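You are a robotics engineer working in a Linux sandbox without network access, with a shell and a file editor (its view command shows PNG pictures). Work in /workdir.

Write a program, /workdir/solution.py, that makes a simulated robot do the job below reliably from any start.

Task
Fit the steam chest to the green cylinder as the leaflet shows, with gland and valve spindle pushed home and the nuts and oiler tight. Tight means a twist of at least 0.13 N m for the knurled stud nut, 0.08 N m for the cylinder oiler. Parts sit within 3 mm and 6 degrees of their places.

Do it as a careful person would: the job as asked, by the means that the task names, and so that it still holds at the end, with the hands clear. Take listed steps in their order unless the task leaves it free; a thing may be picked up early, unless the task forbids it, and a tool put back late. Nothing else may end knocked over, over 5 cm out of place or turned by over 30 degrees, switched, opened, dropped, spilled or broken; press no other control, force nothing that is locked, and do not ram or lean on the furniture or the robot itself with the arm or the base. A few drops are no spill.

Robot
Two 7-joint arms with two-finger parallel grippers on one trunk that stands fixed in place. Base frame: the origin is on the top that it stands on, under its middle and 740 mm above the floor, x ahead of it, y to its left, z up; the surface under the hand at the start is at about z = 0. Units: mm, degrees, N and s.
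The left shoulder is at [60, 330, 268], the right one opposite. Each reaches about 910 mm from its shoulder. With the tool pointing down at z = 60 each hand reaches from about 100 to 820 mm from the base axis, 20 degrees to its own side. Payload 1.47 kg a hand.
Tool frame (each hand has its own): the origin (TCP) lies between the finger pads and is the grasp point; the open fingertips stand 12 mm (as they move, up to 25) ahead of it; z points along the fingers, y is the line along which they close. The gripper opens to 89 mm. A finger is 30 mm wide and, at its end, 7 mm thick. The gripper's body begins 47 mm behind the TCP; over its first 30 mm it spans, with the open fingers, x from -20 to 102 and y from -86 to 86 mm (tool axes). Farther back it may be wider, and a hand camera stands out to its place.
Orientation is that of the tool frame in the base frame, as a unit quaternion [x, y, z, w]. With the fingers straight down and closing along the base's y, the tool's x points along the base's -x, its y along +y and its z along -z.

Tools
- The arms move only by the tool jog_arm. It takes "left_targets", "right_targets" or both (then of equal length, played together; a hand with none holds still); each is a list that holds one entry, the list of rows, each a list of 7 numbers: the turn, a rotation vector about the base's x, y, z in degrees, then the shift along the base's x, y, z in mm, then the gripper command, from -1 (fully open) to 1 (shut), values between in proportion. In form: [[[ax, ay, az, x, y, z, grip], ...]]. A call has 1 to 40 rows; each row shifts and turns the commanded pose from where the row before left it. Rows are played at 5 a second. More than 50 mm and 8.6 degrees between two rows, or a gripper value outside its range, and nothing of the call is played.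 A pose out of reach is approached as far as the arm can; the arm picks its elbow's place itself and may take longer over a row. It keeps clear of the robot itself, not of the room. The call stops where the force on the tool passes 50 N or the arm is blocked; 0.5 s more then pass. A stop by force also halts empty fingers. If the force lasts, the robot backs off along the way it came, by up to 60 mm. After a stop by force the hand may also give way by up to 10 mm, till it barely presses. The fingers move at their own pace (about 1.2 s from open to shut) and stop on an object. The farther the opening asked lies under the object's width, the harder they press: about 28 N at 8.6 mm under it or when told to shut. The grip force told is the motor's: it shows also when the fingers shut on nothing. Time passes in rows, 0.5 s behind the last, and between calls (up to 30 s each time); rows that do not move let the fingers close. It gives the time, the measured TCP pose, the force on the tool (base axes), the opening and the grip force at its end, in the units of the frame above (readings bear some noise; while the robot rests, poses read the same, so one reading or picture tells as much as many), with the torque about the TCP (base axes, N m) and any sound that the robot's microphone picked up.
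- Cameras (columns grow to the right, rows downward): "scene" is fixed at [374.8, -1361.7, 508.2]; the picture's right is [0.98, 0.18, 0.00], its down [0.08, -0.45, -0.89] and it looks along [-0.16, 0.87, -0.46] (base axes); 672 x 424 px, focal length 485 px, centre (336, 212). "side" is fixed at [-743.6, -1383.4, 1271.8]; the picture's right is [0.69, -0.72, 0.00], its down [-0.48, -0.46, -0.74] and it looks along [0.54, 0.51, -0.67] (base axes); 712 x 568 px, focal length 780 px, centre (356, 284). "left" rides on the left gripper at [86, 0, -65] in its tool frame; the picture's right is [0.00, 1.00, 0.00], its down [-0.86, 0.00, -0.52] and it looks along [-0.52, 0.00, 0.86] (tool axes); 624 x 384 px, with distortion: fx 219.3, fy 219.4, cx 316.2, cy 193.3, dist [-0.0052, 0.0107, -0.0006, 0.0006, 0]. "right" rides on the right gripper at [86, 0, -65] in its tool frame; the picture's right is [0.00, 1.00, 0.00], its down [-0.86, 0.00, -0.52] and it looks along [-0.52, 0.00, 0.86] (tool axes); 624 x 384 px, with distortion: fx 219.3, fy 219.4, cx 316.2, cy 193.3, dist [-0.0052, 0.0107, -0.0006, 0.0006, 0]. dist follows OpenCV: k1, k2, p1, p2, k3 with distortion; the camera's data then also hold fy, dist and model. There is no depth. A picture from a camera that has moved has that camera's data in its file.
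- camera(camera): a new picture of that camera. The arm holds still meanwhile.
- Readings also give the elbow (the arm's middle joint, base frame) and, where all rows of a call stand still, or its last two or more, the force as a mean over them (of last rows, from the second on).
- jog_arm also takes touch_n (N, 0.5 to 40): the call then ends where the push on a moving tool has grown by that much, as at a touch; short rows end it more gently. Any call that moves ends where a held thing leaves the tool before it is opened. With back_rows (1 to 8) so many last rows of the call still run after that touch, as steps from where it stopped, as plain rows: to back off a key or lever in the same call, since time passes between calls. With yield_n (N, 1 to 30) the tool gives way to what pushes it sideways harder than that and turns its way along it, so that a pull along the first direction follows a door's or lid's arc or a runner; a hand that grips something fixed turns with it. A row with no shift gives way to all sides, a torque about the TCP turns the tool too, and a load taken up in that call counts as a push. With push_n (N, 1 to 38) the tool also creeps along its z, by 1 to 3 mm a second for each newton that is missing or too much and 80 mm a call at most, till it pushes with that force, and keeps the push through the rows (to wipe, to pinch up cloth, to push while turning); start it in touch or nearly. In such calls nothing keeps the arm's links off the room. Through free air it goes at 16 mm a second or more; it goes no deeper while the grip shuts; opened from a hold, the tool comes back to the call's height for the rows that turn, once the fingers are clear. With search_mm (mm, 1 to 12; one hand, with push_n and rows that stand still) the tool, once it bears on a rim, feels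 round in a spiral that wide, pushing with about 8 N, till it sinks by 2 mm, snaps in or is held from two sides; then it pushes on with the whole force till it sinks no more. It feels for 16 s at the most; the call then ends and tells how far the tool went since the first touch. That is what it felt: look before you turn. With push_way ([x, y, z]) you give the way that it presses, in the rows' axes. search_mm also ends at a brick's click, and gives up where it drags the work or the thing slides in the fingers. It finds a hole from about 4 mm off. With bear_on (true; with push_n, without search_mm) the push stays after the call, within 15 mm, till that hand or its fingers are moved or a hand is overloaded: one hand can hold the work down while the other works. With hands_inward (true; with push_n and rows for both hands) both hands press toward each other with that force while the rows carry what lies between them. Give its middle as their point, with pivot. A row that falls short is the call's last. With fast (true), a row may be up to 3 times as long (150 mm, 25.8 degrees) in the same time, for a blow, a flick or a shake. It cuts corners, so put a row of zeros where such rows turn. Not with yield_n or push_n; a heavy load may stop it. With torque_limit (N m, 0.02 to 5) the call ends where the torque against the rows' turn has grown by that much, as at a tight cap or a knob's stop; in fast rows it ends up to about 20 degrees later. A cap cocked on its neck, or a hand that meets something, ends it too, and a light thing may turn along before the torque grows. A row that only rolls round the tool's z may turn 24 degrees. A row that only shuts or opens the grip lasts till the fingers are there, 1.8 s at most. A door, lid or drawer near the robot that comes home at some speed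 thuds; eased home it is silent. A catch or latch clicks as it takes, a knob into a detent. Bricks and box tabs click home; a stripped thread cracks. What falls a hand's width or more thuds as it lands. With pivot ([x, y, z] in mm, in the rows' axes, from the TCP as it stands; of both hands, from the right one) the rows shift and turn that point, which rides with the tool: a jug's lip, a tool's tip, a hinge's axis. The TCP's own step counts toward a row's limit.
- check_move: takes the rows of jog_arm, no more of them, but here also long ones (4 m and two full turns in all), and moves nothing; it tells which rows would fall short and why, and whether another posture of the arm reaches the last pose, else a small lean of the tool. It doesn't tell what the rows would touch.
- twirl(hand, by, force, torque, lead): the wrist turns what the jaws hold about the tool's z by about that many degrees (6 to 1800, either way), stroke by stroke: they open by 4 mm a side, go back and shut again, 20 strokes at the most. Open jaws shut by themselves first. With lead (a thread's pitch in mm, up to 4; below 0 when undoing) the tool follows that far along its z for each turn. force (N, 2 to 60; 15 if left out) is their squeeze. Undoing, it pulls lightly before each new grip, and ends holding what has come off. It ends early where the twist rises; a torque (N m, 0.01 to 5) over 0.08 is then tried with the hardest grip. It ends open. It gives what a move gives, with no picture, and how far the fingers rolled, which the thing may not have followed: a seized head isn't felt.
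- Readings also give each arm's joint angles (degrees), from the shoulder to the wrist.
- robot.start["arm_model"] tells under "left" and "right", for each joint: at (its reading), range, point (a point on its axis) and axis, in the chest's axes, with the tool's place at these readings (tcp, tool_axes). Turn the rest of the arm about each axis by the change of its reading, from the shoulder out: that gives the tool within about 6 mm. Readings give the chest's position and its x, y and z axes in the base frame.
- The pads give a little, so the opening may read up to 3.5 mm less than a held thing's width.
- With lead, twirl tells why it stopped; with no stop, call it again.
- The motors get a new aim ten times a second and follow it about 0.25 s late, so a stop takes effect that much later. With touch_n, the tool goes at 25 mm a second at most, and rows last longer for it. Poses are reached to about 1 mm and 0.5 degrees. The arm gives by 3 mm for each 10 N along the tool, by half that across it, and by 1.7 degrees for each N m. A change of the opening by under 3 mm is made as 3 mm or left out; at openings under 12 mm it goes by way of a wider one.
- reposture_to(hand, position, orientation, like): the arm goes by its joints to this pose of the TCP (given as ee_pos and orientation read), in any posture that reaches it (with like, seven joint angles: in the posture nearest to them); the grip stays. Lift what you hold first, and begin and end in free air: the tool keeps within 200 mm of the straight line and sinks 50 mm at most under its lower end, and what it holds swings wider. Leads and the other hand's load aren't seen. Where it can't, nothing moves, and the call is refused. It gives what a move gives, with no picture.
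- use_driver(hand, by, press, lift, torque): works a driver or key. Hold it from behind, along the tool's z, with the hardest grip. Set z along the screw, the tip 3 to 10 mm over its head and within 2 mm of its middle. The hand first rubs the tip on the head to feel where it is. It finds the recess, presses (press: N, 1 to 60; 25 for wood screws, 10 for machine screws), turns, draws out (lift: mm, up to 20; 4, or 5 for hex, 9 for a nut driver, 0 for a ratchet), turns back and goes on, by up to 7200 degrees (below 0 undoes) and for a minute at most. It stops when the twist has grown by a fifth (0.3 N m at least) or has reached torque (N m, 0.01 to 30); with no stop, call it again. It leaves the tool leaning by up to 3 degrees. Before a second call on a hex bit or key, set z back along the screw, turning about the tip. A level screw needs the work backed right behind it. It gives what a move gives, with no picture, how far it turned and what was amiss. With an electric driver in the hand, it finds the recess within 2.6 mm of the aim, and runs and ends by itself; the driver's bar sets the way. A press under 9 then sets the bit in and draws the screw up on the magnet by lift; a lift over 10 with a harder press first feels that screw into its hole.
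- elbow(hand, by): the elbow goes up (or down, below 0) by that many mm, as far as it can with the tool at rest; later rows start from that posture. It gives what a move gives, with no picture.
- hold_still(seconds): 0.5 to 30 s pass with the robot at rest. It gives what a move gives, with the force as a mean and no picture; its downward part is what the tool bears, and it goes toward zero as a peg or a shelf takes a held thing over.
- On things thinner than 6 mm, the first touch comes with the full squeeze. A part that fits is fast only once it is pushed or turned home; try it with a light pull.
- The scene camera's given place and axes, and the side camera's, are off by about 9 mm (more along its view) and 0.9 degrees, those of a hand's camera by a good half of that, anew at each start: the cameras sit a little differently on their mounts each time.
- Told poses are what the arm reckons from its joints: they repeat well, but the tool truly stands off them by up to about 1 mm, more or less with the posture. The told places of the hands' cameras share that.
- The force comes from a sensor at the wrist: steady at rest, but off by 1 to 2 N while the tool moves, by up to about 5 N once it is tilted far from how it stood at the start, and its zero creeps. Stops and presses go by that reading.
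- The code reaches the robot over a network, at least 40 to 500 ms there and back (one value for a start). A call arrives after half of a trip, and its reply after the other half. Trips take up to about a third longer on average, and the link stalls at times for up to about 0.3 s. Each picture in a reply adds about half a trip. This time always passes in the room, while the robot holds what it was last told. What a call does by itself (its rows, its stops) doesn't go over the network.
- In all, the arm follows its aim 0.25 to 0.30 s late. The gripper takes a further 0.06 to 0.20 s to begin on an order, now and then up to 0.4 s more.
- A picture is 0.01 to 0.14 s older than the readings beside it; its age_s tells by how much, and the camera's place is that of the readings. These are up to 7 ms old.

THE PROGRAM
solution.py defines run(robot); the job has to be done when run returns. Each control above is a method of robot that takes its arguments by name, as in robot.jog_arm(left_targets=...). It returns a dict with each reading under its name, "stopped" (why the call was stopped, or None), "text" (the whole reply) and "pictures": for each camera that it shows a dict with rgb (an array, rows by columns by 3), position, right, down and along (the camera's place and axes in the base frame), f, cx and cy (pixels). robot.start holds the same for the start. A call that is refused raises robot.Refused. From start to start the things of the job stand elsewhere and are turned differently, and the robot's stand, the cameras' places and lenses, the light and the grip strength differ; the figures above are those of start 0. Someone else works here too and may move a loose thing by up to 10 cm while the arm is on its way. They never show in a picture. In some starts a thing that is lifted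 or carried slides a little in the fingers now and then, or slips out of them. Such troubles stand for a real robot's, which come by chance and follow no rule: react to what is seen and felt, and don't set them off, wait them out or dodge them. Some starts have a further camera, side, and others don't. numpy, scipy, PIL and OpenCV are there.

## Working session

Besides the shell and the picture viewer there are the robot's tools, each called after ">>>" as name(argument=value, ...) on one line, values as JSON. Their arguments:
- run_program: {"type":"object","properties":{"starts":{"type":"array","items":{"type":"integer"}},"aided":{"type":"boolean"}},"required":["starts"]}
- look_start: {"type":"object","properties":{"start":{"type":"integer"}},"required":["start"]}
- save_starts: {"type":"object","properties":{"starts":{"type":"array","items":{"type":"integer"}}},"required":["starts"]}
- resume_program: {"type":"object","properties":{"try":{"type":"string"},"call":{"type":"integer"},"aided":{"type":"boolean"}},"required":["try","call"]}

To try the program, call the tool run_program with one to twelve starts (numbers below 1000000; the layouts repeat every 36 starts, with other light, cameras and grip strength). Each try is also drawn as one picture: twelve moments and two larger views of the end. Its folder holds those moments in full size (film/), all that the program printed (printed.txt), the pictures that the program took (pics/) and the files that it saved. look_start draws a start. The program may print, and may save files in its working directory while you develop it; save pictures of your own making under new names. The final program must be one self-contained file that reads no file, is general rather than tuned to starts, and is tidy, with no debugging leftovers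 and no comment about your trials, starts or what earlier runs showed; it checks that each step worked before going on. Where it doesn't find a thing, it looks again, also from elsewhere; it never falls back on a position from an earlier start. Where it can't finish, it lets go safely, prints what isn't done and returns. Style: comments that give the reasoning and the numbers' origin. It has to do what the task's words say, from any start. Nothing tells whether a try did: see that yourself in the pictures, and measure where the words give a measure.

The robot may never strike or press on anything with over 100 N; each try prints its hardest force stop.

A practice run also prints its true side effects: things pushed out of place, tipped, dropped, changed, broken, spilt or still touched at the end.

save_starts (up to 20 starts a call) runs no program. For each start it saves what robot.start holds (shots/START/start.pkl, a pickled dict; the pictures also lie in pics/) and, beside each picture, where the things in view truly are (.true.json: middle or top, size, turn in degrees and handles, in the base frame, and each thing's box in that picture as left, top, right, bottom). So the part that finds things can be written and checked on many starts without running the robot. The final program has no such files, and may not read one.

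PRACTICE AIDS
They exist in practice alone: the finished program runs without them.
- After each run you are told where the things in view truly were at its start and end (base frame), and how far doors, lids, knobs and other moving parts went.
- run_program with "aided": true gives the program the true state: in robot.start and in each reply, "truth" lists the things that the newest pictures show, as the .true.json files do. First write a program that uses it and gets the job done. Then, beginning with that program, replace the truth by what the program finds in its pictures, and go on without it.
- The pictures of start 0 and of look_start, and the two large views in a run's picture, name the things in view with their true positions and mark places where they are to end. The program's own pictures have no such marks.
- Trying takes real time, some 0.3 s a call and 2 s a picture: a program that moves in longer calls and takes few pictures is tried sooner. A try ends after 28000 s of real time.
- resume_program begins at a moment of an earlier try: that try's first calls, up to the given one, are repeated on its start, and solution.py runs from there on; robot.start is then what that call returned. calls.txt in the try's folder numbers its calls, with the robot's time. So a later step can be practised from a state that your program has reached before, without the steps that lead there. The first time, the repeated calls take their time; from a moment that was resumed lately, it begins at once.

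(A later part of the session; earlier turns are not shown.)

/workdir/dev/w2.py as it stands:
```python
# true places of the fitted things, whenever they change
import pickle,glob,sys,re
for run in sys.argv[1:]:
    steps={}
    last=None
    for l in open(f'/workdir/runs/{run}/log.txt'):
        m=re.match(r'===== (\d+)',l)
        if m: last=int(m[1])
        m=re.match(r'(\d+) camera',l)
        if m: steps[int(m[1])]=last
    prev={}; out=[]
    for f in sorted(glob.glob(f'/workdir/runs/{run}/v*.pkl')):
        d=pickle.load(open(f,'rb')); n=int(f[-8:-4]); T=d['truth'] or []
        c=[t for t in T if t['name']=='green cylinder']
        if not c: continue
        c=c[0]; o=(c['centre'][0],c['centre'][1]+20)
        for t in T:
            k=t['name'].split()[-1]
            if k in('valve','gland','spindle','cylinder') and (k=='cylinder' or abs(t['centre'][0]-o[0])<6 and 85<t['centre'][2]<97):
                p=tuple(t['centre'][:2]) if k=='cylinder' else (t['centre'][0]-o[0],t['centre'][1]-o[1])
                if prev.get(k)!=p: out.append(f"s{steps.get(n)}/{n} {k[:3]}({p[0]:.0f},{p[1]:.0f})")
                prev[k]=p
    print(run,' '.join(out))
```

>>> run_program(starts=[0,3,5,8,12,13,14,15,17,20,41,44], aided=true)

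```text
start 0: the program ran to its end; ended at 2171 s after 608 calls; force stops 0; side effects: none; picture: runs/045_start0/film.png
truly, at the start (base frame, mm): copper gasket middle [180.0, -193.0, 21.0], turned -80.0 degrees; steam chest middle [90.0, -546.0, 13.0], turned -114.0 degrees; slide valve middle [175.0, -475.0, 11.0], turned 32.0 degrees; brass gland middle [203.0, -331.0, 10.0], turned 115.0 degrees; valve spindle middle [117.0, -686.0, 25.0], turned -117.0 degrees; copper gasket middle [274.0, -177.0, 21.0], turned -80.0 degrees; chest cover middle [373.0, -343.0, 13.0], turned 100.0 degrees; cylinder oiler middle [68.0, -787.0, 12.0], turned 15.0 degrees; knurled stud nut middle [373.0, -879.0, 6.0], turned -91.0 degrees; knurled stud nut middle [186.0, -572.0, 6.0], turned -175.0 degrees; knurled stud nut middle [353.0, -837.0, 6.0], turned 57.0 degrees; knurled stud nut middle [269.0, -718.0, 6.0], turned -98.0 degrees; spindle rest middle [115.0, -688.0, 14.0], turned -117.0 degrees; knurled hub nut middle [441.0, 65.0, 6.0], turned -90.0 degrees; domed hub cap middle [381.0, 5.0, 12.0], turned -90.0 degrees; flanged axle bush middle [356.0, 80.0, 26.0], turned -90.0 degrees
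truly, at the end (base frame, mm): copper gasket middle [296.0, -486.0, 107.0], turned 90.0 degrees; steam chest middle [295.0, -484.0, 93.0], turned -90.0 degrees; slide valve middle [295.0, -484.0, 89.0], turned 89.0 degrees; brass gland middle [295.0, -534.0, 92.0], turned -91.0 degrees; valve spindle middle [295.0, -507.0, 92.0], turned -91.0 degrees; copper gasket middle [296.0, -485.0, 79.0], turned 90.0 degrees; chest cover middle [296.0, -485.0, 121.0], turned -90.0 degrees; cylinder oiler middle [296.0, -485.0, 145.0], turned 170.0 degrees; knurled stud nut middle [318.0, -445.0, 122.0], turned 175.0 degrees; knurled stud nut middle [317.0, -525.0, 122.0], turned 121.0 degrees; knurled stud nut middle [274.0, -525.0, 122.0], turned -25.0 degrees; knurled stud nut middle [275.0, -445.0, 122.0], turned -69.0 degrees; spindle rest middle [115.0, -688.0, 14.0], turned -117.0 degrees; green cylinder middle [296.0, -504.0, 65.0], turned -90.0 degrees
Setback with the slide valve: the valve is not in its place.
Setback with the slide valve: the valve is not in its place.
Setback with the valve spindle: the spindle could not be made out from close by.
The steam chest is fitted.
2171 s; real 4504 cpu 203

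start 3: the program ran to its end; ended at 1364 s after 505 calls; force stops 0; side effects: none; picture: runs/045_start3/film.png
truly, at the start (base frame, mm): copper gasket middle [296.0, -99.0, 21.0], turned -117.0 degrees; steam chest middle [113.0, -168.0, 13.0], turned 112.0 degrees; slide valve middle [474.0, -52.0, 11.0], turned 33.0 degrees; brass gland middle [106.0, -561.0, 10.0], turned -25.0 degrees; valve spindle middle [272.0, -578.0, 25.0], turned -92.0 degrees; copper gasket middle [382.0, -143.0, 21.0], turned -117.0 degrees; chest cover middle [417.0, -287.0, 13.0], turned -43.0 degrees; cylinder oiler middle [91.0, -673.0, 12.0], turned 87.0 degrees; knurled stud nut middle [218.0, -610.0, 6.0], turned -157.0 degrees; knurled stud nut middle [154.0, -501.0, 6.0], turned -131.0 degrees; knurled stud nut middle [397.0, -439.0, 6.0], turned -45.0 degrees; knurled stud nut middle [380.0, -642.0, 6.0], turned -67.0 degrees; gasket rack middle [339.0, -121.0, 10.0], turned -117.0 degrees; steel spoke middle [256.0, 125.0, 22.0], turned 1.0 degrees; domed hub cap middle [381.0, 105.0, 12.0], turned -90.0 degrees; flanged axle bush middle [356.0, 180.0, 26.0], turned -90.0 degrees
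truly, at the end (base frame, mm): copper gasket middle [296.0, -99.0, 21.0], turned -117.0 degrees; steam chest middle [296.0, -384.0, 93.0], turned -90.0 degrees; slide valve middle [296.0, -385.0, 89.0], turned 90.0 degrees; brass gland middle [242.0, -587.0, 13.0], turned -98.0 degrees; valve spindle middle [272.0, -578.0, 25.0], turned -92.0 degrees; copper gasket middle [296.0, -385.0, 79.0], turned 90.0 degrees; chest cover middle [417.0, -287.0, 13.0], turned -43.0 degrees; cylinder oiler middle [91.0, -673.0, 12.0], turned 87.0 degrees; knurled stud nut middle [218.0, -610.0, 6.0], turned -157.0 degrees; knurled stud nut middle [154.0, -501.0, 6.0], turned -131.0 degrees; knurled stud nut middle [397.0, -439.0, 6.0], turned -45.0 degrees; knurled stud nut middle [380.0, -642.0, 6.0], turned -67.0 degrees; spindle rest middle [271.0, -581.0, 14.0], turned -92.0 degrees; green cylinder middle [296.0, -404.0, 65.0], turned -90.0 degrees
Setback with the slide valve: the valve is not in its place.
Setback with the slide valve: the valve is not in its place.
Setback with the chest: the right arm finds no way.
Setback with the chest: the valve has been knocked out of place.
Setback with the slide valve: the valve is not in its place.
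Setback with the slide valve: the valve is not in its place.
Setback with the slide valve: the valve is not in its place.
Setback with the slide valve: the valve is not in its place.
Setback with the slide valve: the valve is not in its place.
Setback with the slide valve: the valve is not in its place.
Setback with the gland: the gland slipped out of the fingers.
solution.py:1977: UserWarning: Gimbal lock detected. Setting third angle to zero since it is not possible to uniquely determine all angles.
  self.look_for(part)
Setback with the gland: neither arm can get at the gland.
Setback with the gland: neither arm can get at the gland.
Setback with the gland: neither arm can get at the gland.
Setback with the gland: neither arm can get at the gland.
Setback with the gland: neither arm can get at the gland.
Setback with the gland: neither arm can get at the gland.
Setback with the gland: neither arm can get at the gland.
Setback with the gland: neither arm can get at the gland.
Setback with the gland: neither arm can get at the gland.
Not fitted: the gland, the valve spindle, the second gasket, the cover, nut 1, nut 2, nut 3, nut 4, the oiler.
1364 s; real 6385 cpu 1277

start 5: the program ran to its end; ended at 1158 s after 392 calls; force stops 0; side effects: sc block was pushed out of place; picture: runs/045_start5/film.png
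truly, at the start (base frame, mm): copper gasket middle [208.0, 308.0, 21.0], turned -84.0 degrees; steam chest middle [375.0, 160.0, 13.0], turned -134.0 degrees; slide valve middle [186.0, 191.0, 11.0], turned 128.0 degrees; brass gland middle [337.0, -248.0, 10.0], turned 81.0 degrees; valve spindle middle [280.0, -324.0, 25.0], turned -91.0 degrees; copper gasket middle [303.0, 318.0, 21.0], turned -84.0 degrees; chest cover middle [332.0, -135.0, 13.0], turned -175.0 degrees; cylinder oiler middle [440.0, -246.0, 12.0], turned 30.0 degrees; knurled stud nut middle [471.0, -3.0, 6.0], turned 140.0 degrees; knurled stud nut middle [140.0, 20.0, 6.0], turned 61.0 degrees; knurled stud nut middle [409.0, 60.0, 6.0], turned -169.0 degrees; knurled stud nut middle [244.0, -230.0, 6.0], turned -122.0 degrees; green cylinder middle [296.0, -4.0, 65.0], turned -90.0 degrees; leaflet middle [610.0, 1.0, 133.0], turned -90.0 degrees; spindle rest middle [280.0, -327.0, 14.0], turned -91.0 degrees; gasket rack middle [255.0, 313.0, 10.0], turned -84.0 degrees
truly, at the end (base frame, mm): copper gasket middle [208.0, 308.0, 21.0], turned -84.0 degrees; steam chest middle [298.0, 75.0, 93.0], turned -80.0 degrees; slide valve middle [298.0, 75.0, 89.0], turned 100.0 degrees; brass gland middle [279.0, -12.0, 11.0], turned -46.0 degrees; valve spindle middle [262.0, 5.0, 13.0], turned -44.0 degrees; copper gasket middle [298.0, 75.0, 79.0], turned -80.0 degrees; chest cover middle [332.0, -135.0, 13.0], turned -175.0 degrees; cylinder oiler middle [440.0, -246.0, 12.0], turned 30.0 degrees; knurled stud nut middle [471.0, -3.0, 6.0], turned 140.0 degrees; knurled stud nut middle [140.0, 20.0, 6.0], turned 61.0 degrees; knurled stud nut middle [409.0, 60.0, 6.0], turned -169.0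 degrees; knurled stud nut middle [244.0, -230.0, 6.0], turned -122.0 degrees; steel spoke middle [256.0, 681.0, 22.0], turned 1.0 degrees; idler gear middle [131.0, -640.0, 19.0], turned -73.0 degrees; steel spoke middle [256.0, 642.0, 22.0], turned 0.0 degrees; steel spoke middle [256.0, 603.0, 22.0], turned -1.0 degrees
Setback with the slide valve: the valve slipped out of the fingers.
Setback with the slide valve: the valve is not in its place.
Setback with the valve spindle: the spindle is not in its place.
Setback with the valve spindle: the spindle is not where it was.
Setback with the valve spindle: the gland has been knocked out of place.
Setback with the gland: neither arm can get at the gland.
Setback with the gland: neither arm can get at the gland.
Setback with the gland: neither arm can get at the gland.
Setback with the gland: neither arm can get at the gland.
Setback with the gland: neither arm can get at the gland.
Setback with the gland: neither arm can get at the gland.
Setback with the gland: neither arm can get at the gland.
Setback with the gland: neither arm can get at the gland.
Setback with the gland: neither arm can get at the gland.
Setback with the gland: neither arm can get at the gland.
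Not fitted: the gland, the valve spindle, the second gasket, the cover, nut 1, nut 2, nut 3, nut 4, the oiler.
1158 s; real 5525 cpu 979

start 8: the simulator could not run this start; take another

start 12: the program ran to its end; ended at 1970 s after 653 calls; force stops 0; side effects: none; picture: runs/045_start12/film.png
truly, at the start (base frame, mm): copper gasket middle [167.0, -13.0, 21.0], turned -73.0 degrees; steam chest middle [159.0, -191.0, 13.0], turned 46.0 degrees; slide valve middle [272.0, -472.0, 11.0], turned 48.0 degrees; brass gland middle [364.0, -385.0, 10.0], turned 177.0 degrees; valve spindle middle [175.0, -590.0, 25.0], turned -85.0 degrees; copper gasket middle [259.0, 15.0, 21.0], turned -73.0 degrees; chest cover middle [357.0, -164.0, 13.0], turned -156.0 degrees; cylinder oiler middle [84.0, -550.0, 12.0], turned 3.0 degrees; knurled stud nut middle [265.0, -585.0, 6.0], turned 106.0 degrees; knurled stud nut middle [264.0, -675.0, 6.0], turned -173.0 degrees; knurled stud nut middle [407.0, -489.0, 6.0], turned -71.0 degrees; knurled stud nut middle [344.0, -497.0, 6.0], turned 165.0 degrees; spindle rest middle [175.0, -593.0, 14.0], turned -85.0 degrees; gasket rack middle [213.0, 1.0, 10.0], turned -73.0 degrees; idler gear middle [81.0, -990.0, 19.0], turned -73.0 degrees; double gear middle [-44.0, -985.0, 19.0], turned -56.0 degrees
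truly, at the end (base frame, mm): copper gasket middle [245.0, -335.0, 79.0], turned -90.0 degrees; steam chest middle [246.0, -334.0, 93.0], turned -90.0 degrees; slide valve middle [245.0, -334.0, 89.0], turned -90.0 degrees; brass gland middle [176.0, -608.0, 34.0], turned -86.0 degrees; valve spindle middle [174.0, -584.0, 30.0], turned -86.0 degrees; copper gasket middle [259.0, 15.0, 21.0], turned -73.0 degrees; chest cover middle [357.0, -164.0, 13.0], turned -156.0 degrees; cylinder oiler middle [84.0, -550.0, 12.0], turned 3.0 degrees; knurled stud nut middle [265.0, -585.0, 6.0], turned 106.0 degrees; knurled stud nut middle [264.0, -675.0, 6.0], turned -173.0 degrees; knurled stud nut middle [407.0, -489.0, 6.0], turned -71.0 degrees; knurled stud nut middle [344.0, -497.0, 6.0], turned 165.0 degrees; spindle rest middle [175.0, -593.0, 14.0], turned -85.0 degrees; green cylinder middle [245.0, -353.0, 65.0], turned -90.0 degrees
Setback with the valve spindle: the spindle catches on its way in.
Setback with the valve spindle: the spindle is not where it was.
Setback with the valve spindle: the spindle is not where it was.
Setback with the valve spindle: the spindle is not where it was.
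Setback with the valve spindle: the spindle is not where it was.
Setback with the valve spindle: the spindle is not where it was.
Setback with the valve spindle: the spindle is not where it was.
Setback with the valve spindle: the gland is not where it was.
Setback with the gland: neither arm can get at the gland.
Setback with the gland: the valve has been knocked out of place.
Setback with the gland: neither arm can get at the gland.
Setback with the gland: neither arm can get at the gland.
Setback with the gland: neither arm can get at the gland.
Setback with the gland: neither arm can get at the gland.
Setback with the gland: neither arm can get at the gland.
Setback with the gland: neither arm can get at the gland.
Setback with the gland: neither arm can get at the gland.
Setback with the gland: neither arm can get at the gland.
Not fitted: the gland, the valve spindle, the second gasket, the cover, nut 1, nut 2, nut 3, nut 4, the oiler.
1970 s; real 5535 cpu 731

start 13: the program ran to its end; ended at 6258 s after 1459 calls; force stops 0; side effects: none; picture: runs/045_start13/film.png
truly, at the start (base frame, mm): copper gasket middle [328.0, 263.0, 21.0], turned -119.0 degrees; steam chest middle [236.0, 51.0, 13.0], turned 16.0 degrees; slide valve middle [146.0, -32.0, 11.0], turned 61.0 degrees; brass gland middle [197.0, -180.0, 10.0], turned 177.0 degrees; valve spindle middle [201.0, -365.0, 25.0], turned -118.0 degrees; copper gasket middle [411.0, 215.0, 21.0], turned -119.0 degrees; chest cover middle [386.0, 75.0, 13.0], turned 97.0 degrees; cylinder oiler middle [353.0, -352.0, 12.0], turned 4.0 degrees; knurled stud nut middle [404.0, -109.0, 6.0], turned -80.0 degrees; knurled stud nut middle [520.0, -329.0, 6.0], turned 49.0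 degrees; knurled stud nut middle [194.0, -81.0, 6.0], turned 43.0 degrees; knurled stud nut middle [180.0, -277.0, 6.0], turned -164.0 degrees; leaflet middle [597.0, -5.0, 133.0], turned -92.0 degrees; gasket rack middle [370.0, 239.0, 10.0], turned -119.0 degrees; green cylinder middle [296.0, -104.0, 65.0], turned -90.0 degrees; spindle rest middle [199.0, -367.0, 14.0], turned -118.0 degrees
truly, at the end (base frame, mm): copper gasket middle [296.0, -85.0, 107.0], turned -90.0 degrees; steam chest middle [296.0, -85.0, 93.0], turned -90.0 degrees; slide valve middle [296.0, -85.0, 89.0], turned 90.0 degrees; brass gland middle [296.0, -134.0, 92.0], turned -90.0 degrees; valve spindle middle [296.0, -107.0, 92.0], turned -90.0 degrees; copper gasket middle [296.0, -86.0, 79.0], turned 90.0 degrees; chest cover middle [296.0, -85.0, 121.0], turned 90.0 degrees; cylinder oiler middle [296.0, -85.0, 145.0], turned -5.0 degrees; knurled stud nut middle [275.0, -45.0, 122.0], turned -173.0 degrees; knurled stud nut middle [318.0, -46.0, 122.0], turned 165.0 degrees; knurled stud nut middle [318.0, -126.0, 122.0], turned 24.0 degrees; knurled stud nut middle [275.0, -125.0, 122.0], turned 86.0 degrees; idler gear middle [131.0, -740.0, 19.0], turned -73.0 degrees; steel spoke middle [256.0, 581.0, 22.0], turned 1.0 degrees; steel spoke middle [256.0, 542.0, 22.0], turned 0.0 degrees; double gear middle [6.0, -735.0, 19.0], turned -56.0 degrees
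Setback with the chest: the chest slipped out of the fingers.
Setback with the valve spindle: the spindle could not be made out from close by.
Setback with the valve spindle: the spindle could not be made out from close by.
Setback with the valve spindle: the spindle could not be made out from close by.
Setback with the valve spindle: the spindle could not be made out from close by.
Setback with the valve spindle: the spindle could not be made out from close by.
Setback with the valve spindle: the spindle could not be made out from close by.
Setback with the valve spindle: the spindle could not be made out from close by.
Setback with the valve spindle: the spindle could not be made out from close by.
Setback with the valve spindle: the spindle could not be made out from close by.
Setback with nut 4: the fingers did not get hold of the nut.
Setback with the oiler: there is no grip from which the oiler can be fitted.
Setback with the oiler: there is no grip from which the oiler can be fitted.
Setback with the oiler: there is no grip from which the oiler can be fitted.
Setback with the oiler: the oiler slipped out of the fingers.
The steam chest is fitted.
6258 s; real 9712 cpu 1177

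start 14: the simulator could not run this start; take another

start 15: the simulator could not run this start; take another

start 17: the program ran to its end; ended at 1540 s after 201 calls; force stops 0; side effects: none; picture: runs/045_start17/film.png
truly, at the start (base frame, mm): copper gasket middle [116.0, 66.0, 21.0], turned -96.0 degrees; steam chest middle [175.0, -114.0, 13.0], turned -29.0 degrees; slide valve middle [178.0, -263.0, 11.0], turned -55.0 degrees; brass gland middle [438.0, -398.0, 10.0], turned 36.0 degrees; valve spindle middle [169.0, -470.0, 25.0], turned -70.0 degrees; copper gasket middle [211.0, 56.0, 21.0], turned -96.0 degrees; chest cover middle [443.0, 36.0, 13.0], turned -80.0 degrees; cylinder oiler middle [376.0, -276.0, 12.0], turned 99.0 degrees; knurled stud nut middle [449.0, -84.0, 6.0], turned -21.0 degrees; knurled stud nut middle [150.0, -197.0, 6.0], turned 145.0 degrees; knurled stud nut middle [385.0, -114.0, 6.0], turned -34.0 degrees; knurled stud nut middle [271.0, -498.0, 6.0], turned -87.0 degrees; green cylinder middle [296.0, -204.0, 65.0], turned -90.0 degrees; leaflet middle [595.0, -255.0, 133.0], turned -92.0 degrees; spindle rest middle [169.0, -473.0, 14.0], turned -70.0 degrees; gasket rack middle [163.0, 61.0, 10.0], turned -96.0 degrees
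truly, at the end (base frame, mm): copper gasket middle [116.0, 66.0, 21.0], turned -96.0 degrees; steam chest middle [175.0, -114.0, 13.0], turned -29.0 degrees; slide valve middle [178.0, -263.0, 11.0], turned -55.0 degrees; brass gland middle [438.0, -398.0, 10.0], turned 36.0 degrees; valve spindle middle [169.0, -470.0, 25.0], turned -70.0 degrees; copper gasket middle [296.0, -185.0, 79.0], turned 91.0 degrees; chest cover middle [443.0, 36.0, 13.0], turned -80.0 degrees; cylinder oiler middle [376.0, -276.0, 12.0], turned 99.0 degrees; knurled stud nut middle [449.0, -84.0, 6.0], turned -21.0 degrees; knurled stud nut middle [150.0, -197.0, 6.0], turned 145.0 degrees; knurled stud nut middle [385.0, -114.0, 6.0], turned -34.0 degrees; knurled stud nut middle [271.0, -498.0, 6.0], turned -87.0 degrees; idler gear middle [131.0, -840.0, 19.0], turned -73.0 degrees; double gear middle [6.0, -835.0, 19.0], turned -56.0 degrees; steel spoke middle [256.0, 481.0, 22.0], turned 1.0 degrees; spindle rest middle [169.0, -473.0, 14.0], turned -70.0 degrees
Setback with the slide valve: neither arm can get at the valve.
Setback with the slide valve: neither arm can get at the valve.
Setback with the slide valve: neither arm can get at the valve.
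Setback with the slide valve: neither arm can get at the valve.
Setback with the slide valve: neither arm can get at the valve.
Setback with the slide valve: neither arm can get at the valve.
Setback with the slide valve: neither arm can get at the valve.
Setback with the slide valve: neither arm can get at the valve.
Setback with the slide valve: neither arm can get at the valve.
Setback with the slide valve: neither arm can get at the valve.
Not fitted: the slide valve, the chest, the gland, the valve spindle, the second gasket, the cover, nut 1, nut 2, nut 3, nut 4, the oiler.
266 s; real 9342 cpu 2759

start 20: the simulator could not run this start; take another

start 41: the program ran to its end; ended at 1849 s after 650 calls; force stops 0; side effects: none; picture: runs/045_start41/film.png
truly, at the start (base frame, mm): copper gasket middle [208.0, 308.0, 21.0], turned -84.0 degrees; steam chest middle [375.0, 160.0, 13.0], turned -134.0 degrees; slide valve middle [186.0, 191.0, 11.0], turned 128.0 degrees; brass gland middle [337.0, -248.0, 10.0], turned 81.0 degrees; valve spindle middle [280.0, -324.0, 25.0], turned -91.0 degrees; copper gasket middle [303.0, 318.0, 21.0], turned -84.0 degrees; chest cover middle [332.0, -135.0, 13.0], turned -175.0 degrees; cylinder oiler middle [440.0, -246.0, 12.0], turned 30.0 degrees; knurled stud nut middle [471.0, -3.0, 6.0], turned 140.0 degrees; knurled stud nut middle [140.0, 20.0, 6.0], turned 61.0 degrees; knurled stud nut middle [409.0, 60.0, 6.0], turned -169.0 degrees; knurled stud nut middle [244.0, -230.0, 6.0], turned -122.0 degrees; green cylinder middle [296.0, -4.0, 65.0], turned -90.0 degrees; leaflet middle [610.0, 1.0, 133.0], turned -90.0 degrees; gasket rack middle [255.0, 313.0, 10.0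], turned -84.0 degrees; spindle rest middle [280.0, -327.0, 14.0], turned -91.0 degrees
truly, at the end (base frame, mm): copper gasket middle [208.0, 308.0, 21.0], turned -84.0 degrees; steam chest middle [296.0, 16.0, 93.0], turned -89.0 degrees; slide valve middle [296.0, 16.0, 89.0], turned -90.0 degrees; brass gland middle [279.0, -345.0, 35.0], turned -89.0 degrees; valve spindle middle [279.0, -319.0, 31.0], turned -90.0 degrees; copper gasket middle [297.0, 15.0, 79.0], turned 90.0 degrees; chest cover middle [332.0, -135.0, 13.0], turned -175.0 degrees; cylinder oiler middle [440.0, -246.0, 12.0], turned 30.0 degrees; knurled stud nut middle [471.0, -3.0, 6.0], turned 140.0 degrees; knurled stud nut middle [140.0, 20.0, 6.0], turned 61.0 degrees; knurled stud nut middle [409.0, 60.0, 6.0], turned -169.0 degrees; knurled stud nut middle [244.0, -230.0, 6.0], turned -122.0 degrees; idler gear middle [131.0, -640.0, 19.0], turned -73.0 degrees; steel spoke middle [256.0, 681.0, 22.0], turned 1.0 degrees; steel spoke middle [256.0, 642.0, 22.0], turned 0.0 degrees; steel spoke middle [256.0, 603.0, 22.0], turned -1.0 degrees
Setback with the slide valve: the valve is not in its place.
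Setback with the valve spindle: the spindle catches on its way in.
Setback with the valve spindle: the spindle is not where it was.
Setback with the valve spindle: the spindle is not where it was.
Setback with the valve spindle: the spindle is not where it was.
Setback with the valve spindle: the spindle is not where it was.
Setback with the valve spindle: the spindle is not where it was.
Setback with the valve spindle: the spindle is not where it was.
Setback with the valve spindle: the spindle is not where it was.
Setback with the valve spindle: the spindle is not where it was.
Setback with the valve spindle: the spindle is not where it was.
Not fitted: the valve spindle, the second gasket, the cover, nut 1, nut 2, nut 3, nut 4, the oiler.
1849 s; real 3578 cpu 299

start 44: the simulator could not run this start; take another
```

```bash
cd /workdir && ls -d runs/045*; for s in 8 14 15 20 44; do echo == $s; ls runs/045_start$s 2>/dev/null | head -5; tail -2 runs/045_start$s/log.txt 2>/dev/null | cut -c1-150; done; grep -h TIGHT runs/045*/log.txt; python dev/w2.py 045_start0 045_start3 045_start5 045_start12 045_start41 045_start13
```

```text
runs/045_start0
runs/045_start12
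runs/045_start13
runs/045_start14
runs/045_start15
runs/045_start17
runs/045_start20
runs/045_start3
runs/045_start41
runs/045_start44
runs/045_start5
runs/045_start8
== 8
log.txt
pics
printed.txt
s02_104.pkl
s02_75.pkl
===== 7 the cover cpu 2450 real 8641
   # SETBACK neither arm can get at the cover
== 14
log.txt
pics
printed.txt
s02_101.pkl
s02_125.pkl
   # slide spindle 6.2 [-2.5  -0.8  -1.1  -0.14  0.05  0.28]
265 558s jog_a r 24 {'push_n': 3, 'push_way': [0.0, 1.0, -0.0]} [ 286.5 -165.   106.6   89.9   23.8    2. ] e [-0.1  1.   0.6] F [-4.6, -3.5, -0.7] T 
== 15
log.txt
pics
printed.txt
s02_103.pkl
s02_79.pkl
   # seated chest [-0.45  0.43 -0.4 ] 0.1957861147100293 0.96 0.62
===== 4 the gland cpu 85 real 851
== 20
log.txt
pics
printed.txt
s02_79.pkl
s03_127.pkl
177 404s jog_a r 13  [ 357.4 -398.3  104.9  125.2    0.1    0.1] e [ 1.   0.7 -0.1] F [-0.1, 0.3, -0.1] T [-0.06, -0.02, 0.01] w 88.8 J7 0.1 el 464  [
178 camera right
== 44
log.txt
pics
printed.txt
s02_74.pkl
s03_102.pkl
===== 7 the cover cpu 2472 real 8664
   # SETBACK neither arm can get at the cover
   # TIGHT nut 1 [121.0]
   # TIGHT nut 2 [-53.0, (0.16, False, -66.0), (0.19, False, -68.0), (0.22, False, -69.0)]
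   # TIGHT nut 3 [-25.0]
   # TIGHT nut 4 [178.0, (0.16, True, 177.0), (0.19, True, 176.0), (0.22, False, 174.0)]
   # TIGHT the oiler [172.0, (0.12, True, 171.0), (0.15, True, 170.0)]
   # TIGHT nut 1 [24.0]
   # TIGHT nut 2 [-167.0, (0.16, False, -172.0), (0.19, False, -173.0), (0.22, False, -174.0)]
   # TIGHT nut 3 [86.0]
   # TIGHT nut 4 [169.0, (0.16, True, 168.0), (0.19, False, 166.0), (0.22, False, 165.0)]
   # TIGHT the oiler [-3.0, (0.12, True, -3.0), (0.15, True, -5.0)]
045_start0 s1/16 cyl(296,-504) s2/105 val(-1,-4) s2/132 val(2,0) s2/158 val(0,-1) s4/223 gla(-1,-70) s4/236 gla(-1,-50) s5/326 spi(-1,-131) s5/342 val(-1,0) s5/342 spi(-1,-23) s12/577 gla(-1,-51) s12/577 spi(-1,-24) s12/603 gla(-1,-50) s12/603 spi(-1,-23)
045_start3 s1/13 cyl(296,-404) s2/108 val(-1,0) s2/137 val(1,2) s2/164 val(1,0) s2/244 val(1,-4) s2/272 val(-1,2) s2/299 val(2,-2) s2/326 val(0,2) s2/355 val(0,-2) s2/382 val(0,1) s2/408 val(0,-1)
045_start5 s1/5 cyl(296,-4) s2/118 val(1,0) s2/145 val(0,0) s4/192 gla(1,-69) s4/206 gla(1,-50) s5/218 val(-3,-1) s5/218 cyl(305,25) s5/243 cyl(301,56)
045_start12 s1/13 cyl(246,-354) s2/98 val(-1,0) s3/129 val(0,0) s4/147 gla(-1,-69) s4/165 gla(0,-51) s5/183 spi(-1,-130) s5/203 val(0,1) s5/207 gla(0,-156) s5/207 spi(0,-129) s5/230 val(1,3) s5/233 gla(0,-157) s5/233 spi(0,-130) s5/270 val(1,4) s5/270 cyl(246,-353) s4/568 cyl(245,-353) s2/599 val(0,-1)
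045_start41 s1/5 cyl(296,-4) s2/97 val(1,-3) s2/124 val(1,0) s4/175 gla(-2,-69) s4/196 gla(-1,-50) s5/213 spi(-2,-130) s5/233 val(0,0) s5/239 gla(-1,-156) s5/263 gla(0,-157) s5/263 spi(-1,-130)
045_start13 s1/5 cyl(296,-104) s2/93 val(-1,0) s3/149 val(0,0) s4/175 gla(0,-67) s4/188 gla(0,-51) s5/731 spi(1,-133) s5/747 gla(0,-50) s5/747 spi(0,-23) s6/782 spi(0,-24) s10/929 val(0,-1) s10/929 gla(0,-51) s11/990 spi(0,-25) s12/1431 val(0,0) s12/1431 gla(0,-50) s12/1431 spi(0,-24) s12/1431 cyl(296,-105) s12/1457 gla(0,-49) s12/1457 spi(0,-22)
```

```bash
cd /workdir && dev/L 045_start41 5 190 | grep -v "^[0-9]* check" | head -70
```

```text
===== 5 the valve spindle cpu 43 real 553
198 351s r 30 [ 276.2 -388.8 93.8 88.8 20.3 -0.5] e [ 0.6 -0.9 -0.4] F [-0.5,-1.3,-0.7] T [0.21,-0.08,-0.01] w 28.4 J7 34.2 el 540 
199 camera right
201 353s r 1 [ 280. -388.9 95. 89.2 20.3 0.1] e [ 0.8 -0.6 0.8] F [-0.5,-1.1,-0.9] T [0.18,-0.07,-0.01] w 28.4 J7 34.7 el 543 
 # grasp spindle (array([0.,1.,0.]),15) [ 279.24 -388.35 39.16 88.94 20. 0. ] 0
202 357s r 14 {'touch_n': 6} [ 279.3 -389. 40.4 89.1 20.3 0.2] e [ 0.1 -0.7 1.2] F [-0.6,-0.9,-1.0] T [0.17,-0.08,-0.02] w 28.4 J7 31.0 el 561 
203 358s r 1 [ 279.3 -389.1 40.3 88.7 20. 0.2] e [ 0. -0.6 0.8] F [-0.2,-1.2,-1.1] T [0.2,-0.03,0.01] w 14.8 J7 31.4 el 561 
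204 360s r 3 [ 279.4 -389. 48.5 88.7 20. 0.2] e [ 0.1 -0.5 1. ] F [-0.5,-0.8,-1.2] T [0.14,-0.06,-0.02] w 14.8 J7 32.1 el 559 
205 361s r 3 [ 280.1 -389.1 70.2 88.8 20. 0.2] e [ 0.8 -0.5 0.5] F [-0.6,-1.2,-1.6] T [0.21,-0.08,-0.02] w 14.8 J7 33.2 el 551 
207 364s r 12 [295.2 -31.6 184.1 89.9 19.9 0. ] e [-0. -0.3 0.4] F [-0.5,-1.2,-1.5] T [0.2,-0.08,-0.01] w 14.8 J7 90.4 el 484 
208 camera right
 # assembly [294.57 16.53 0.81 -89.96 0.05 -0.04] 0.8 300
209 367s r 8 [ 295.1 -178.7 183.8 90.1 19.2 -0. ] e [ 0.2 -0.6 -0. ] F [-0.4,-1.1,-0.9] T [0.16,-0.06,0.0] w 14.8 J7 74.2 el 474 
210 371s r 16 {'touch_n': 5} [ 295.4 -178.5 109. 90.1 19.1 0.1] e [ 0.5 -0.4 0.3] F [-0.4,-1.4,-1.3] T [0.23,-0.05,0.0] w 14.8 J7 67.8 el 501 
211 372s r 1 [ 295.4 -178.4 109.1 90.1 19. -0. ] e [ 0.8 -0.6 0.3] F [-0.5,-1.3,-1.2] T [0.21,-0.06,-0.01] w 14.8 J7 67.8 el 501 
212 373s r 1 [ 294.6 -178. 109.1 90.1 19. -0. ] e [ 0.4 -0.5 0.3] F [-0.5,-1.0,-1.1] T [0.17,-0.07,-0.01] w 14.8 J7 67.9 el 500 
213 camera right
 # assembly [295.61 17.53 0.54 -89.55 -0.01 -0.01] 0.71 132
214 374s r 1 [ 297.9 -176.9 109. 90.7 19.1 -0. ] e [ 0.4 -0.5 0.2] F [-0.6,-1.0,-0.9] T [0.14,-0.09,-0.02] w 14.8 J7 67.4 el 504 
215 375s r 1 {'touch_n': 5} [ 297.7 -177. 109. 90.6 19.1 -0. ] e [ 0.2 -0.6 0.5] F [-0.5,-1.0,-0.8] T [0.13,-0.07,-0.02] w 14.8 J7 67.4 el 504 
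216 376s r 1 [ 297.7 -177. 109. 90.6 19.1 -0. ] e [ 0.2 -0.9 0.4] F [-0.4,-0.9,-0.8] T [0.12,-0.07,-0.01] w 14.8 J7 67.4 el 504 
217 377s r 1 [ 298. -175.9 109. 90.7 19. 0. ] e [ 0.7 -0.2 0.4] F [-0.5,-1.2,-1.1] T [0.19,-0.07,-0.01] w 14.8 J7 67.5 el 504 
218 378s r 1 [ 297.5 -176.2 109. 90.6 19.1 -0. ] e [ 0.5 -0.1 0.4] F [-0.6,-1.1,-1.1] T [0.18,-0.09,-0.02] w 14.8 J7 67.5 el 504 
219 386s r 40 {'touch_n': 3} [ 297.7 -128.4 108.8 90.7 18.6 -0.3] e [1.1 0.2 0.2] F [-0.5,-1.3,-1.3] T [0.23,-0.08,-0.02] w 14.8 J7 74.1 el 506 
220 395s r 40 {'touch_n': 3} [297.2 -80.4 109.1 90.8 18.6 -0.3] e [1. 0.6 0.5] F [-0.8,-1.2,-0.9] T [0.19,-0.08,0.0] w 14.8 J7 79.8 el 510 
221 398s r 14 {'touch_n': 3} [297.1 -70.3 108.3 90.7 18.6 -0.3] e [ 1. -5.9 -0.3] F [-0.4,-1.4,-0.7] T [0.16,-0.1,-0.06] w 14.8 J7 81.0 el 512 stopped in row 10: TOUCH
 # slide spindle 3.9 [ 0.2 -0.3 0.4 -0.02 -0.01 -0.04]
222 403s r 24 {'push_n': 3,'push_way': [-0.01,1.0,-0.0]} [297.3 -70.5 108.9 90.7 18.6 -0.2] e [ 0.2 -0.2 0.6] F [-0.8,-4.3,-0.4] T [0.13,-0.09,-0.04] w 14.8 J7 81.2 el 513 
223 405s r 5 {'touch_n': 3} [297.3 -70.6 108.9 90.8 18.6 -0.2] e [ 0.2 -6. 0.6] F [-0.4,-2.3,-0.5] T [0.13,-0.06,-0.02] w 14.8 J7 81.1 el 513 stopped in row 3: TOUCH
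 # slide spindle 4.2 [ 0.2 -1.2 0.6 -0.05 0.03 0. ]
224 410s r 24 {'push_n': 3,'push_way': [-0.01,1.0,-0.0]} [297.1 -70.5 108.8 90.7 18.6 -0.3] e [-0.2 0.1 -0.1] F [-0.3,-2.0,-1.3] T [0.19,-0.02,0.0] w 14.8 J7 81.4 el 514 
225 412s r 6 {'touch_n': 3} [297.2 -70.5 108.6 90.7 18.6 -0.3] e [-0.1 -6.2 -0.3] F [-0.7,-1.6,-0.8] T [0.14,-0.09,-0.02] w 14.8 J7 81.4 el 514 stopped in row 4: TOUCH
 # slide spindle 4.1 [-0.1 -0.5 0.3 -0.04 0. 0. ]
226 417s r 24 {'push_n': 3,'push_way': [-0.01,1.0,-0.0]} [297.4 -70.6 109. 90.8 18.8 -0.4] e [ 0.2 -0.1 0.4] F [-1.5,-3.6,-1.4] T [0.1,-0.1,-0.02] w 14.8 J7 81.2 el 515 
227 418s r 6 {'touch_n': 3} [297.3 -70.5 109. 90.6 18.7 -0.4] e [ 0.1 -6. 0.4] F [-1.0,-1.9,-1.3] T [0.15,-0.11,-0.01] w 14.8 J7 81.4 el 515 stopped in row 3: TOUCH
 # slide spindle 4.1 [-0.4 -0.8 -0.2 -0.03 -0.02 0.01]
228 424s r 24 {'push_n': 3,'push_way': [-0.01,1.0,-0.0]} [297.6 -70.6 108.9 90.5 18.8 0.2] e [ 0.3 -0.1 -0.1] F [-0.9,-4.3,-1.2] T [0.08,-0.07,-0.02] w 14.8 J7 81.4 el 517 
229 425s r 6 {'touch_n': 3} [297.4 -70.5 109. 90.4 18.6 0. ] e [ 0.1 -6. 0. ] F [-0.6,-2.1,-1.1] T [0.16,-0.06,-0.01] w 14.8 J7 81.9 el 516 stopped in row 3: TOUCH
 # slide spindle 4.1 [ 0. -1. 0. -0.02 0.03 0.01]
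230 433s r 36 {'touch_n': 10} [ 297.3 -175.2 109. 90.9 19.1 -0.2] e [-0.2 1.2 0.5] F [-0.8,-1.1,-1.3] T [0.14,-0.11,-0.03] w 14.8 J7 68.0 el 506 
232 435s r 6 [296. -26.4 185.2 90.9 19. -0.1] e [0.1 1.3 1.4] F [-0.7,-1.2,-1.4] T [0.17,-0.11,-0.02] w 14.8 J7 92.4 el 498 
233 camera right
 # assembly [294.48 16.38 0.62 -89.64 0.06 -0.06] 0.69 329
234 438s r 8 [ 295.3 -177.7 184.4 90.5 18.3 0. ] e [-0.7 -0.1 -0.8] F [-0.6,-0.8,-1.8] T [0.13,-0.07,-0.02] w 14.8 J7 76.2 el 480 
235 442s r 16 {'touch_n': 5} [ 295.6 -177.9 108. 90.4 18.1 0. ] e [-0.4 -0.3 -0.6] F [-0.8,-0.7,-1.7] T [0.11,-0.1,-0.03] w 14.8 J7 69.8 el 508 
236 443s r 1 [ 295.7 -178. 107.7 90.4 18.1 0. ] e [-0.5 -0.6 -0.7] F [-0.6,-0.6,-1.5] T [0.09,-0.08,-0.02] w 14.8 J7 69.7 el 508 
237 444s r 1 [ 297. -176.8 108.5 90.5 18.2 -0.1] e [0.5 0.2 0.1] F [-0.9,-1.3,-1.5] T [0.18,-0.11,-0.03] w 14.8 J7 69.7 el 509 
238 444s r 1 [ 295.4 -177.7 108.1 90.4 18.1 0. ] e [-0.4 -0.1 -0.3] F [-0.9,-1.1,-1.7] T [0.17,-0.12,-0.03] w 14.8 J7 69.7 el 508 
239 camera right
 # assembly [295.61 20.79 0.44 -89.05 -0.05 0.01] 0.53 135
240 446s r 1 [ 299. -172.9 108.8 90.9 18.2 0. ] e [-0. 0.1 -0.1] F [-0.8,-1.2,-1.5] T [0.17,-0.11,-0.03] w 14.8 J7 69.8 el 512 
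241 447s r 1 {'touch_n': 5} [ 298.9 -172.8 108.6 91. 18.2 0. ] e [-0.1 0.2 -0.3] F [-0.6,-1.1,-1.5] T [0.16,-0.09,-0.02] w 14.8 J7 69.8 el 512 
242 456s r 40 {'touch_n': 3} [ 298.8 -124.6 108.2 90.9 18.2 0. ] e [ 0.6 0.9 -0.6] F [-0.4,-1.1,-1.4] T [0.16,-0.05,-0.01] w 14.8 J7 76.2 el 518 
243 464s r 40 {'touch_n': 3} [299. -82.5 108.5 90.9 18.2 0. ] e [ 1.6 -4.6 -0.3] F [-0.7,-1.9,-1.3] T [0.2,-0.08,-0.01] w 14.8 J7 81.3 el 523 stopped in row 38: TOUCH
 # slide spindle 19.4 [-0.1 -0.8 0.2 0.04 0.01 0.01]
244 469s r 24 {'push_n': 3,'push_way': [-0.02,1.0,-0.0]} [299.1 -77. 108.6 91.2 18.1 -0.2] e [0.1 5.5 0.1] F [-1.0,-1.0,-1.5] T [0.15,-0.05,0.01] w 14.8 J7 82.0 el 524 
245 471s r 18 {'touch_n': 3} [298.8 -70.6 108.5 91.1 18.1 -0.2] e [ 0.2 -15. 0. ] F [-0.7,-1.5,-1.3] T [0.18,-0.12,-0.04] w 14.8 J7 82.9 el 525 stopped in row 7: TOUCH
 # slide spindle 7.6 [-0.1 -0.4 0.2 0.02 -0.03 -0.02]
246 477s r 24 {'push_n': 3,'push_way': [-0.02,1.0,-0.0]} [298.8 -70.6 108.9 91.1 18.2 -0.3] e [-0. -0. 0.4] F [-0.5,-2.5,-1.3] T [0.22,-0.04,-0.01] w 14.8 J7 83.0 el 525 
247 478s r 8 {'touch_n': 3} [299.2 -70.6 108.5 91.1 18.2 -0.3] e [ 0.6 -9.6 0. ] F [-0.7,-1.8,-1.0] T [0.18,-0.09,-0.03] w 14.8 J7 83.0 el 526 stopped in row 3: TOUCH
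 # slide spindle 7.5 [-0.1 -0.7 0.5 0.02 0. -0.01]
248 484s r 24 {'push_n': 3,'push_way': [-0.02,1.0,-0.0]} [299.3 -70.6 108.9 91.2 18.3 -0.1] e [ 0.1 -0. 0.4] F [-1.9,-3.7,-1.2] T [0.13,-0.12,-0.02] w 14.8 J7 82.9 el 526 
249 484s r 1 [299.3 -70.6 108.9 91.2 18.3 -0.1] e [0.4 0. 0.3] F [-1.7,-3.9,-1.3] T [0.17,-0.1,-0.01] w 14.8 J7 82.9 el 526 
250 486s r 8 {'touch_n': 3} [299.2 -70.7 108.8 91.2 18.2 -0.2] e [ 0.4 -9.6 0.2] F [-1.1,-2.2,-1.3] T [0.17,-0.14,-0.04] w 14.8 J7 82.8 el 526 stopped in row 3: TOUCH
 # slide spindle 7.6 [-0.5 -1.1 0.2 0.01 -0.05 -0.02]
251 491s r 24 {'push_n': 3,'push_way': [-0.02,1.0,-0.0]} [298.7 -70.5 109.2 90.9 18. -0.2] e [-0.5 0.2 0.4] F [-0.9,-3.4,-1.6] T [0.12,-0.1,-0.03] w 14.8 J7 83.5 el 526 
252 493s r 9 {'touch_n': 3} [298.7 -70.6 109.1 91.1 18.1 -0.4] e [-0.3 -9.7 0.3] F [-0.9,-1.8,-1.5] T [0.14,-0.1,-0.02] w 14.8 J7 83.4 el 526 stopped in row 3: TOUCH
 # slide spindle 7.5 [-0.3 -0.7 0. -0.02 -0.01 0. ]
253 498s r 24 {'push_n': 3,'push_way': [-0.02,1.0,-0.0]} [298.5 -70.5 109.8 91.2 18.2 -0.4] e [-0.2 0.1 0.7] F [-0.7,-1.8,-1.4] T [0.14,-0.08,-0.02] w 14.8 J7 83.3 el 527 
254 499s r 8 {'touch_n': 3} [298.4 -70.7 109.3 91.2 18.2 -0.4] e [-0.1 -9.7 0.2] F [-0.8,-1.7,-1.4] T [0.15,-0.1,-0.03] w 14.8 J7 83.3 el 527 stopped in row 3: TOUCH
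```

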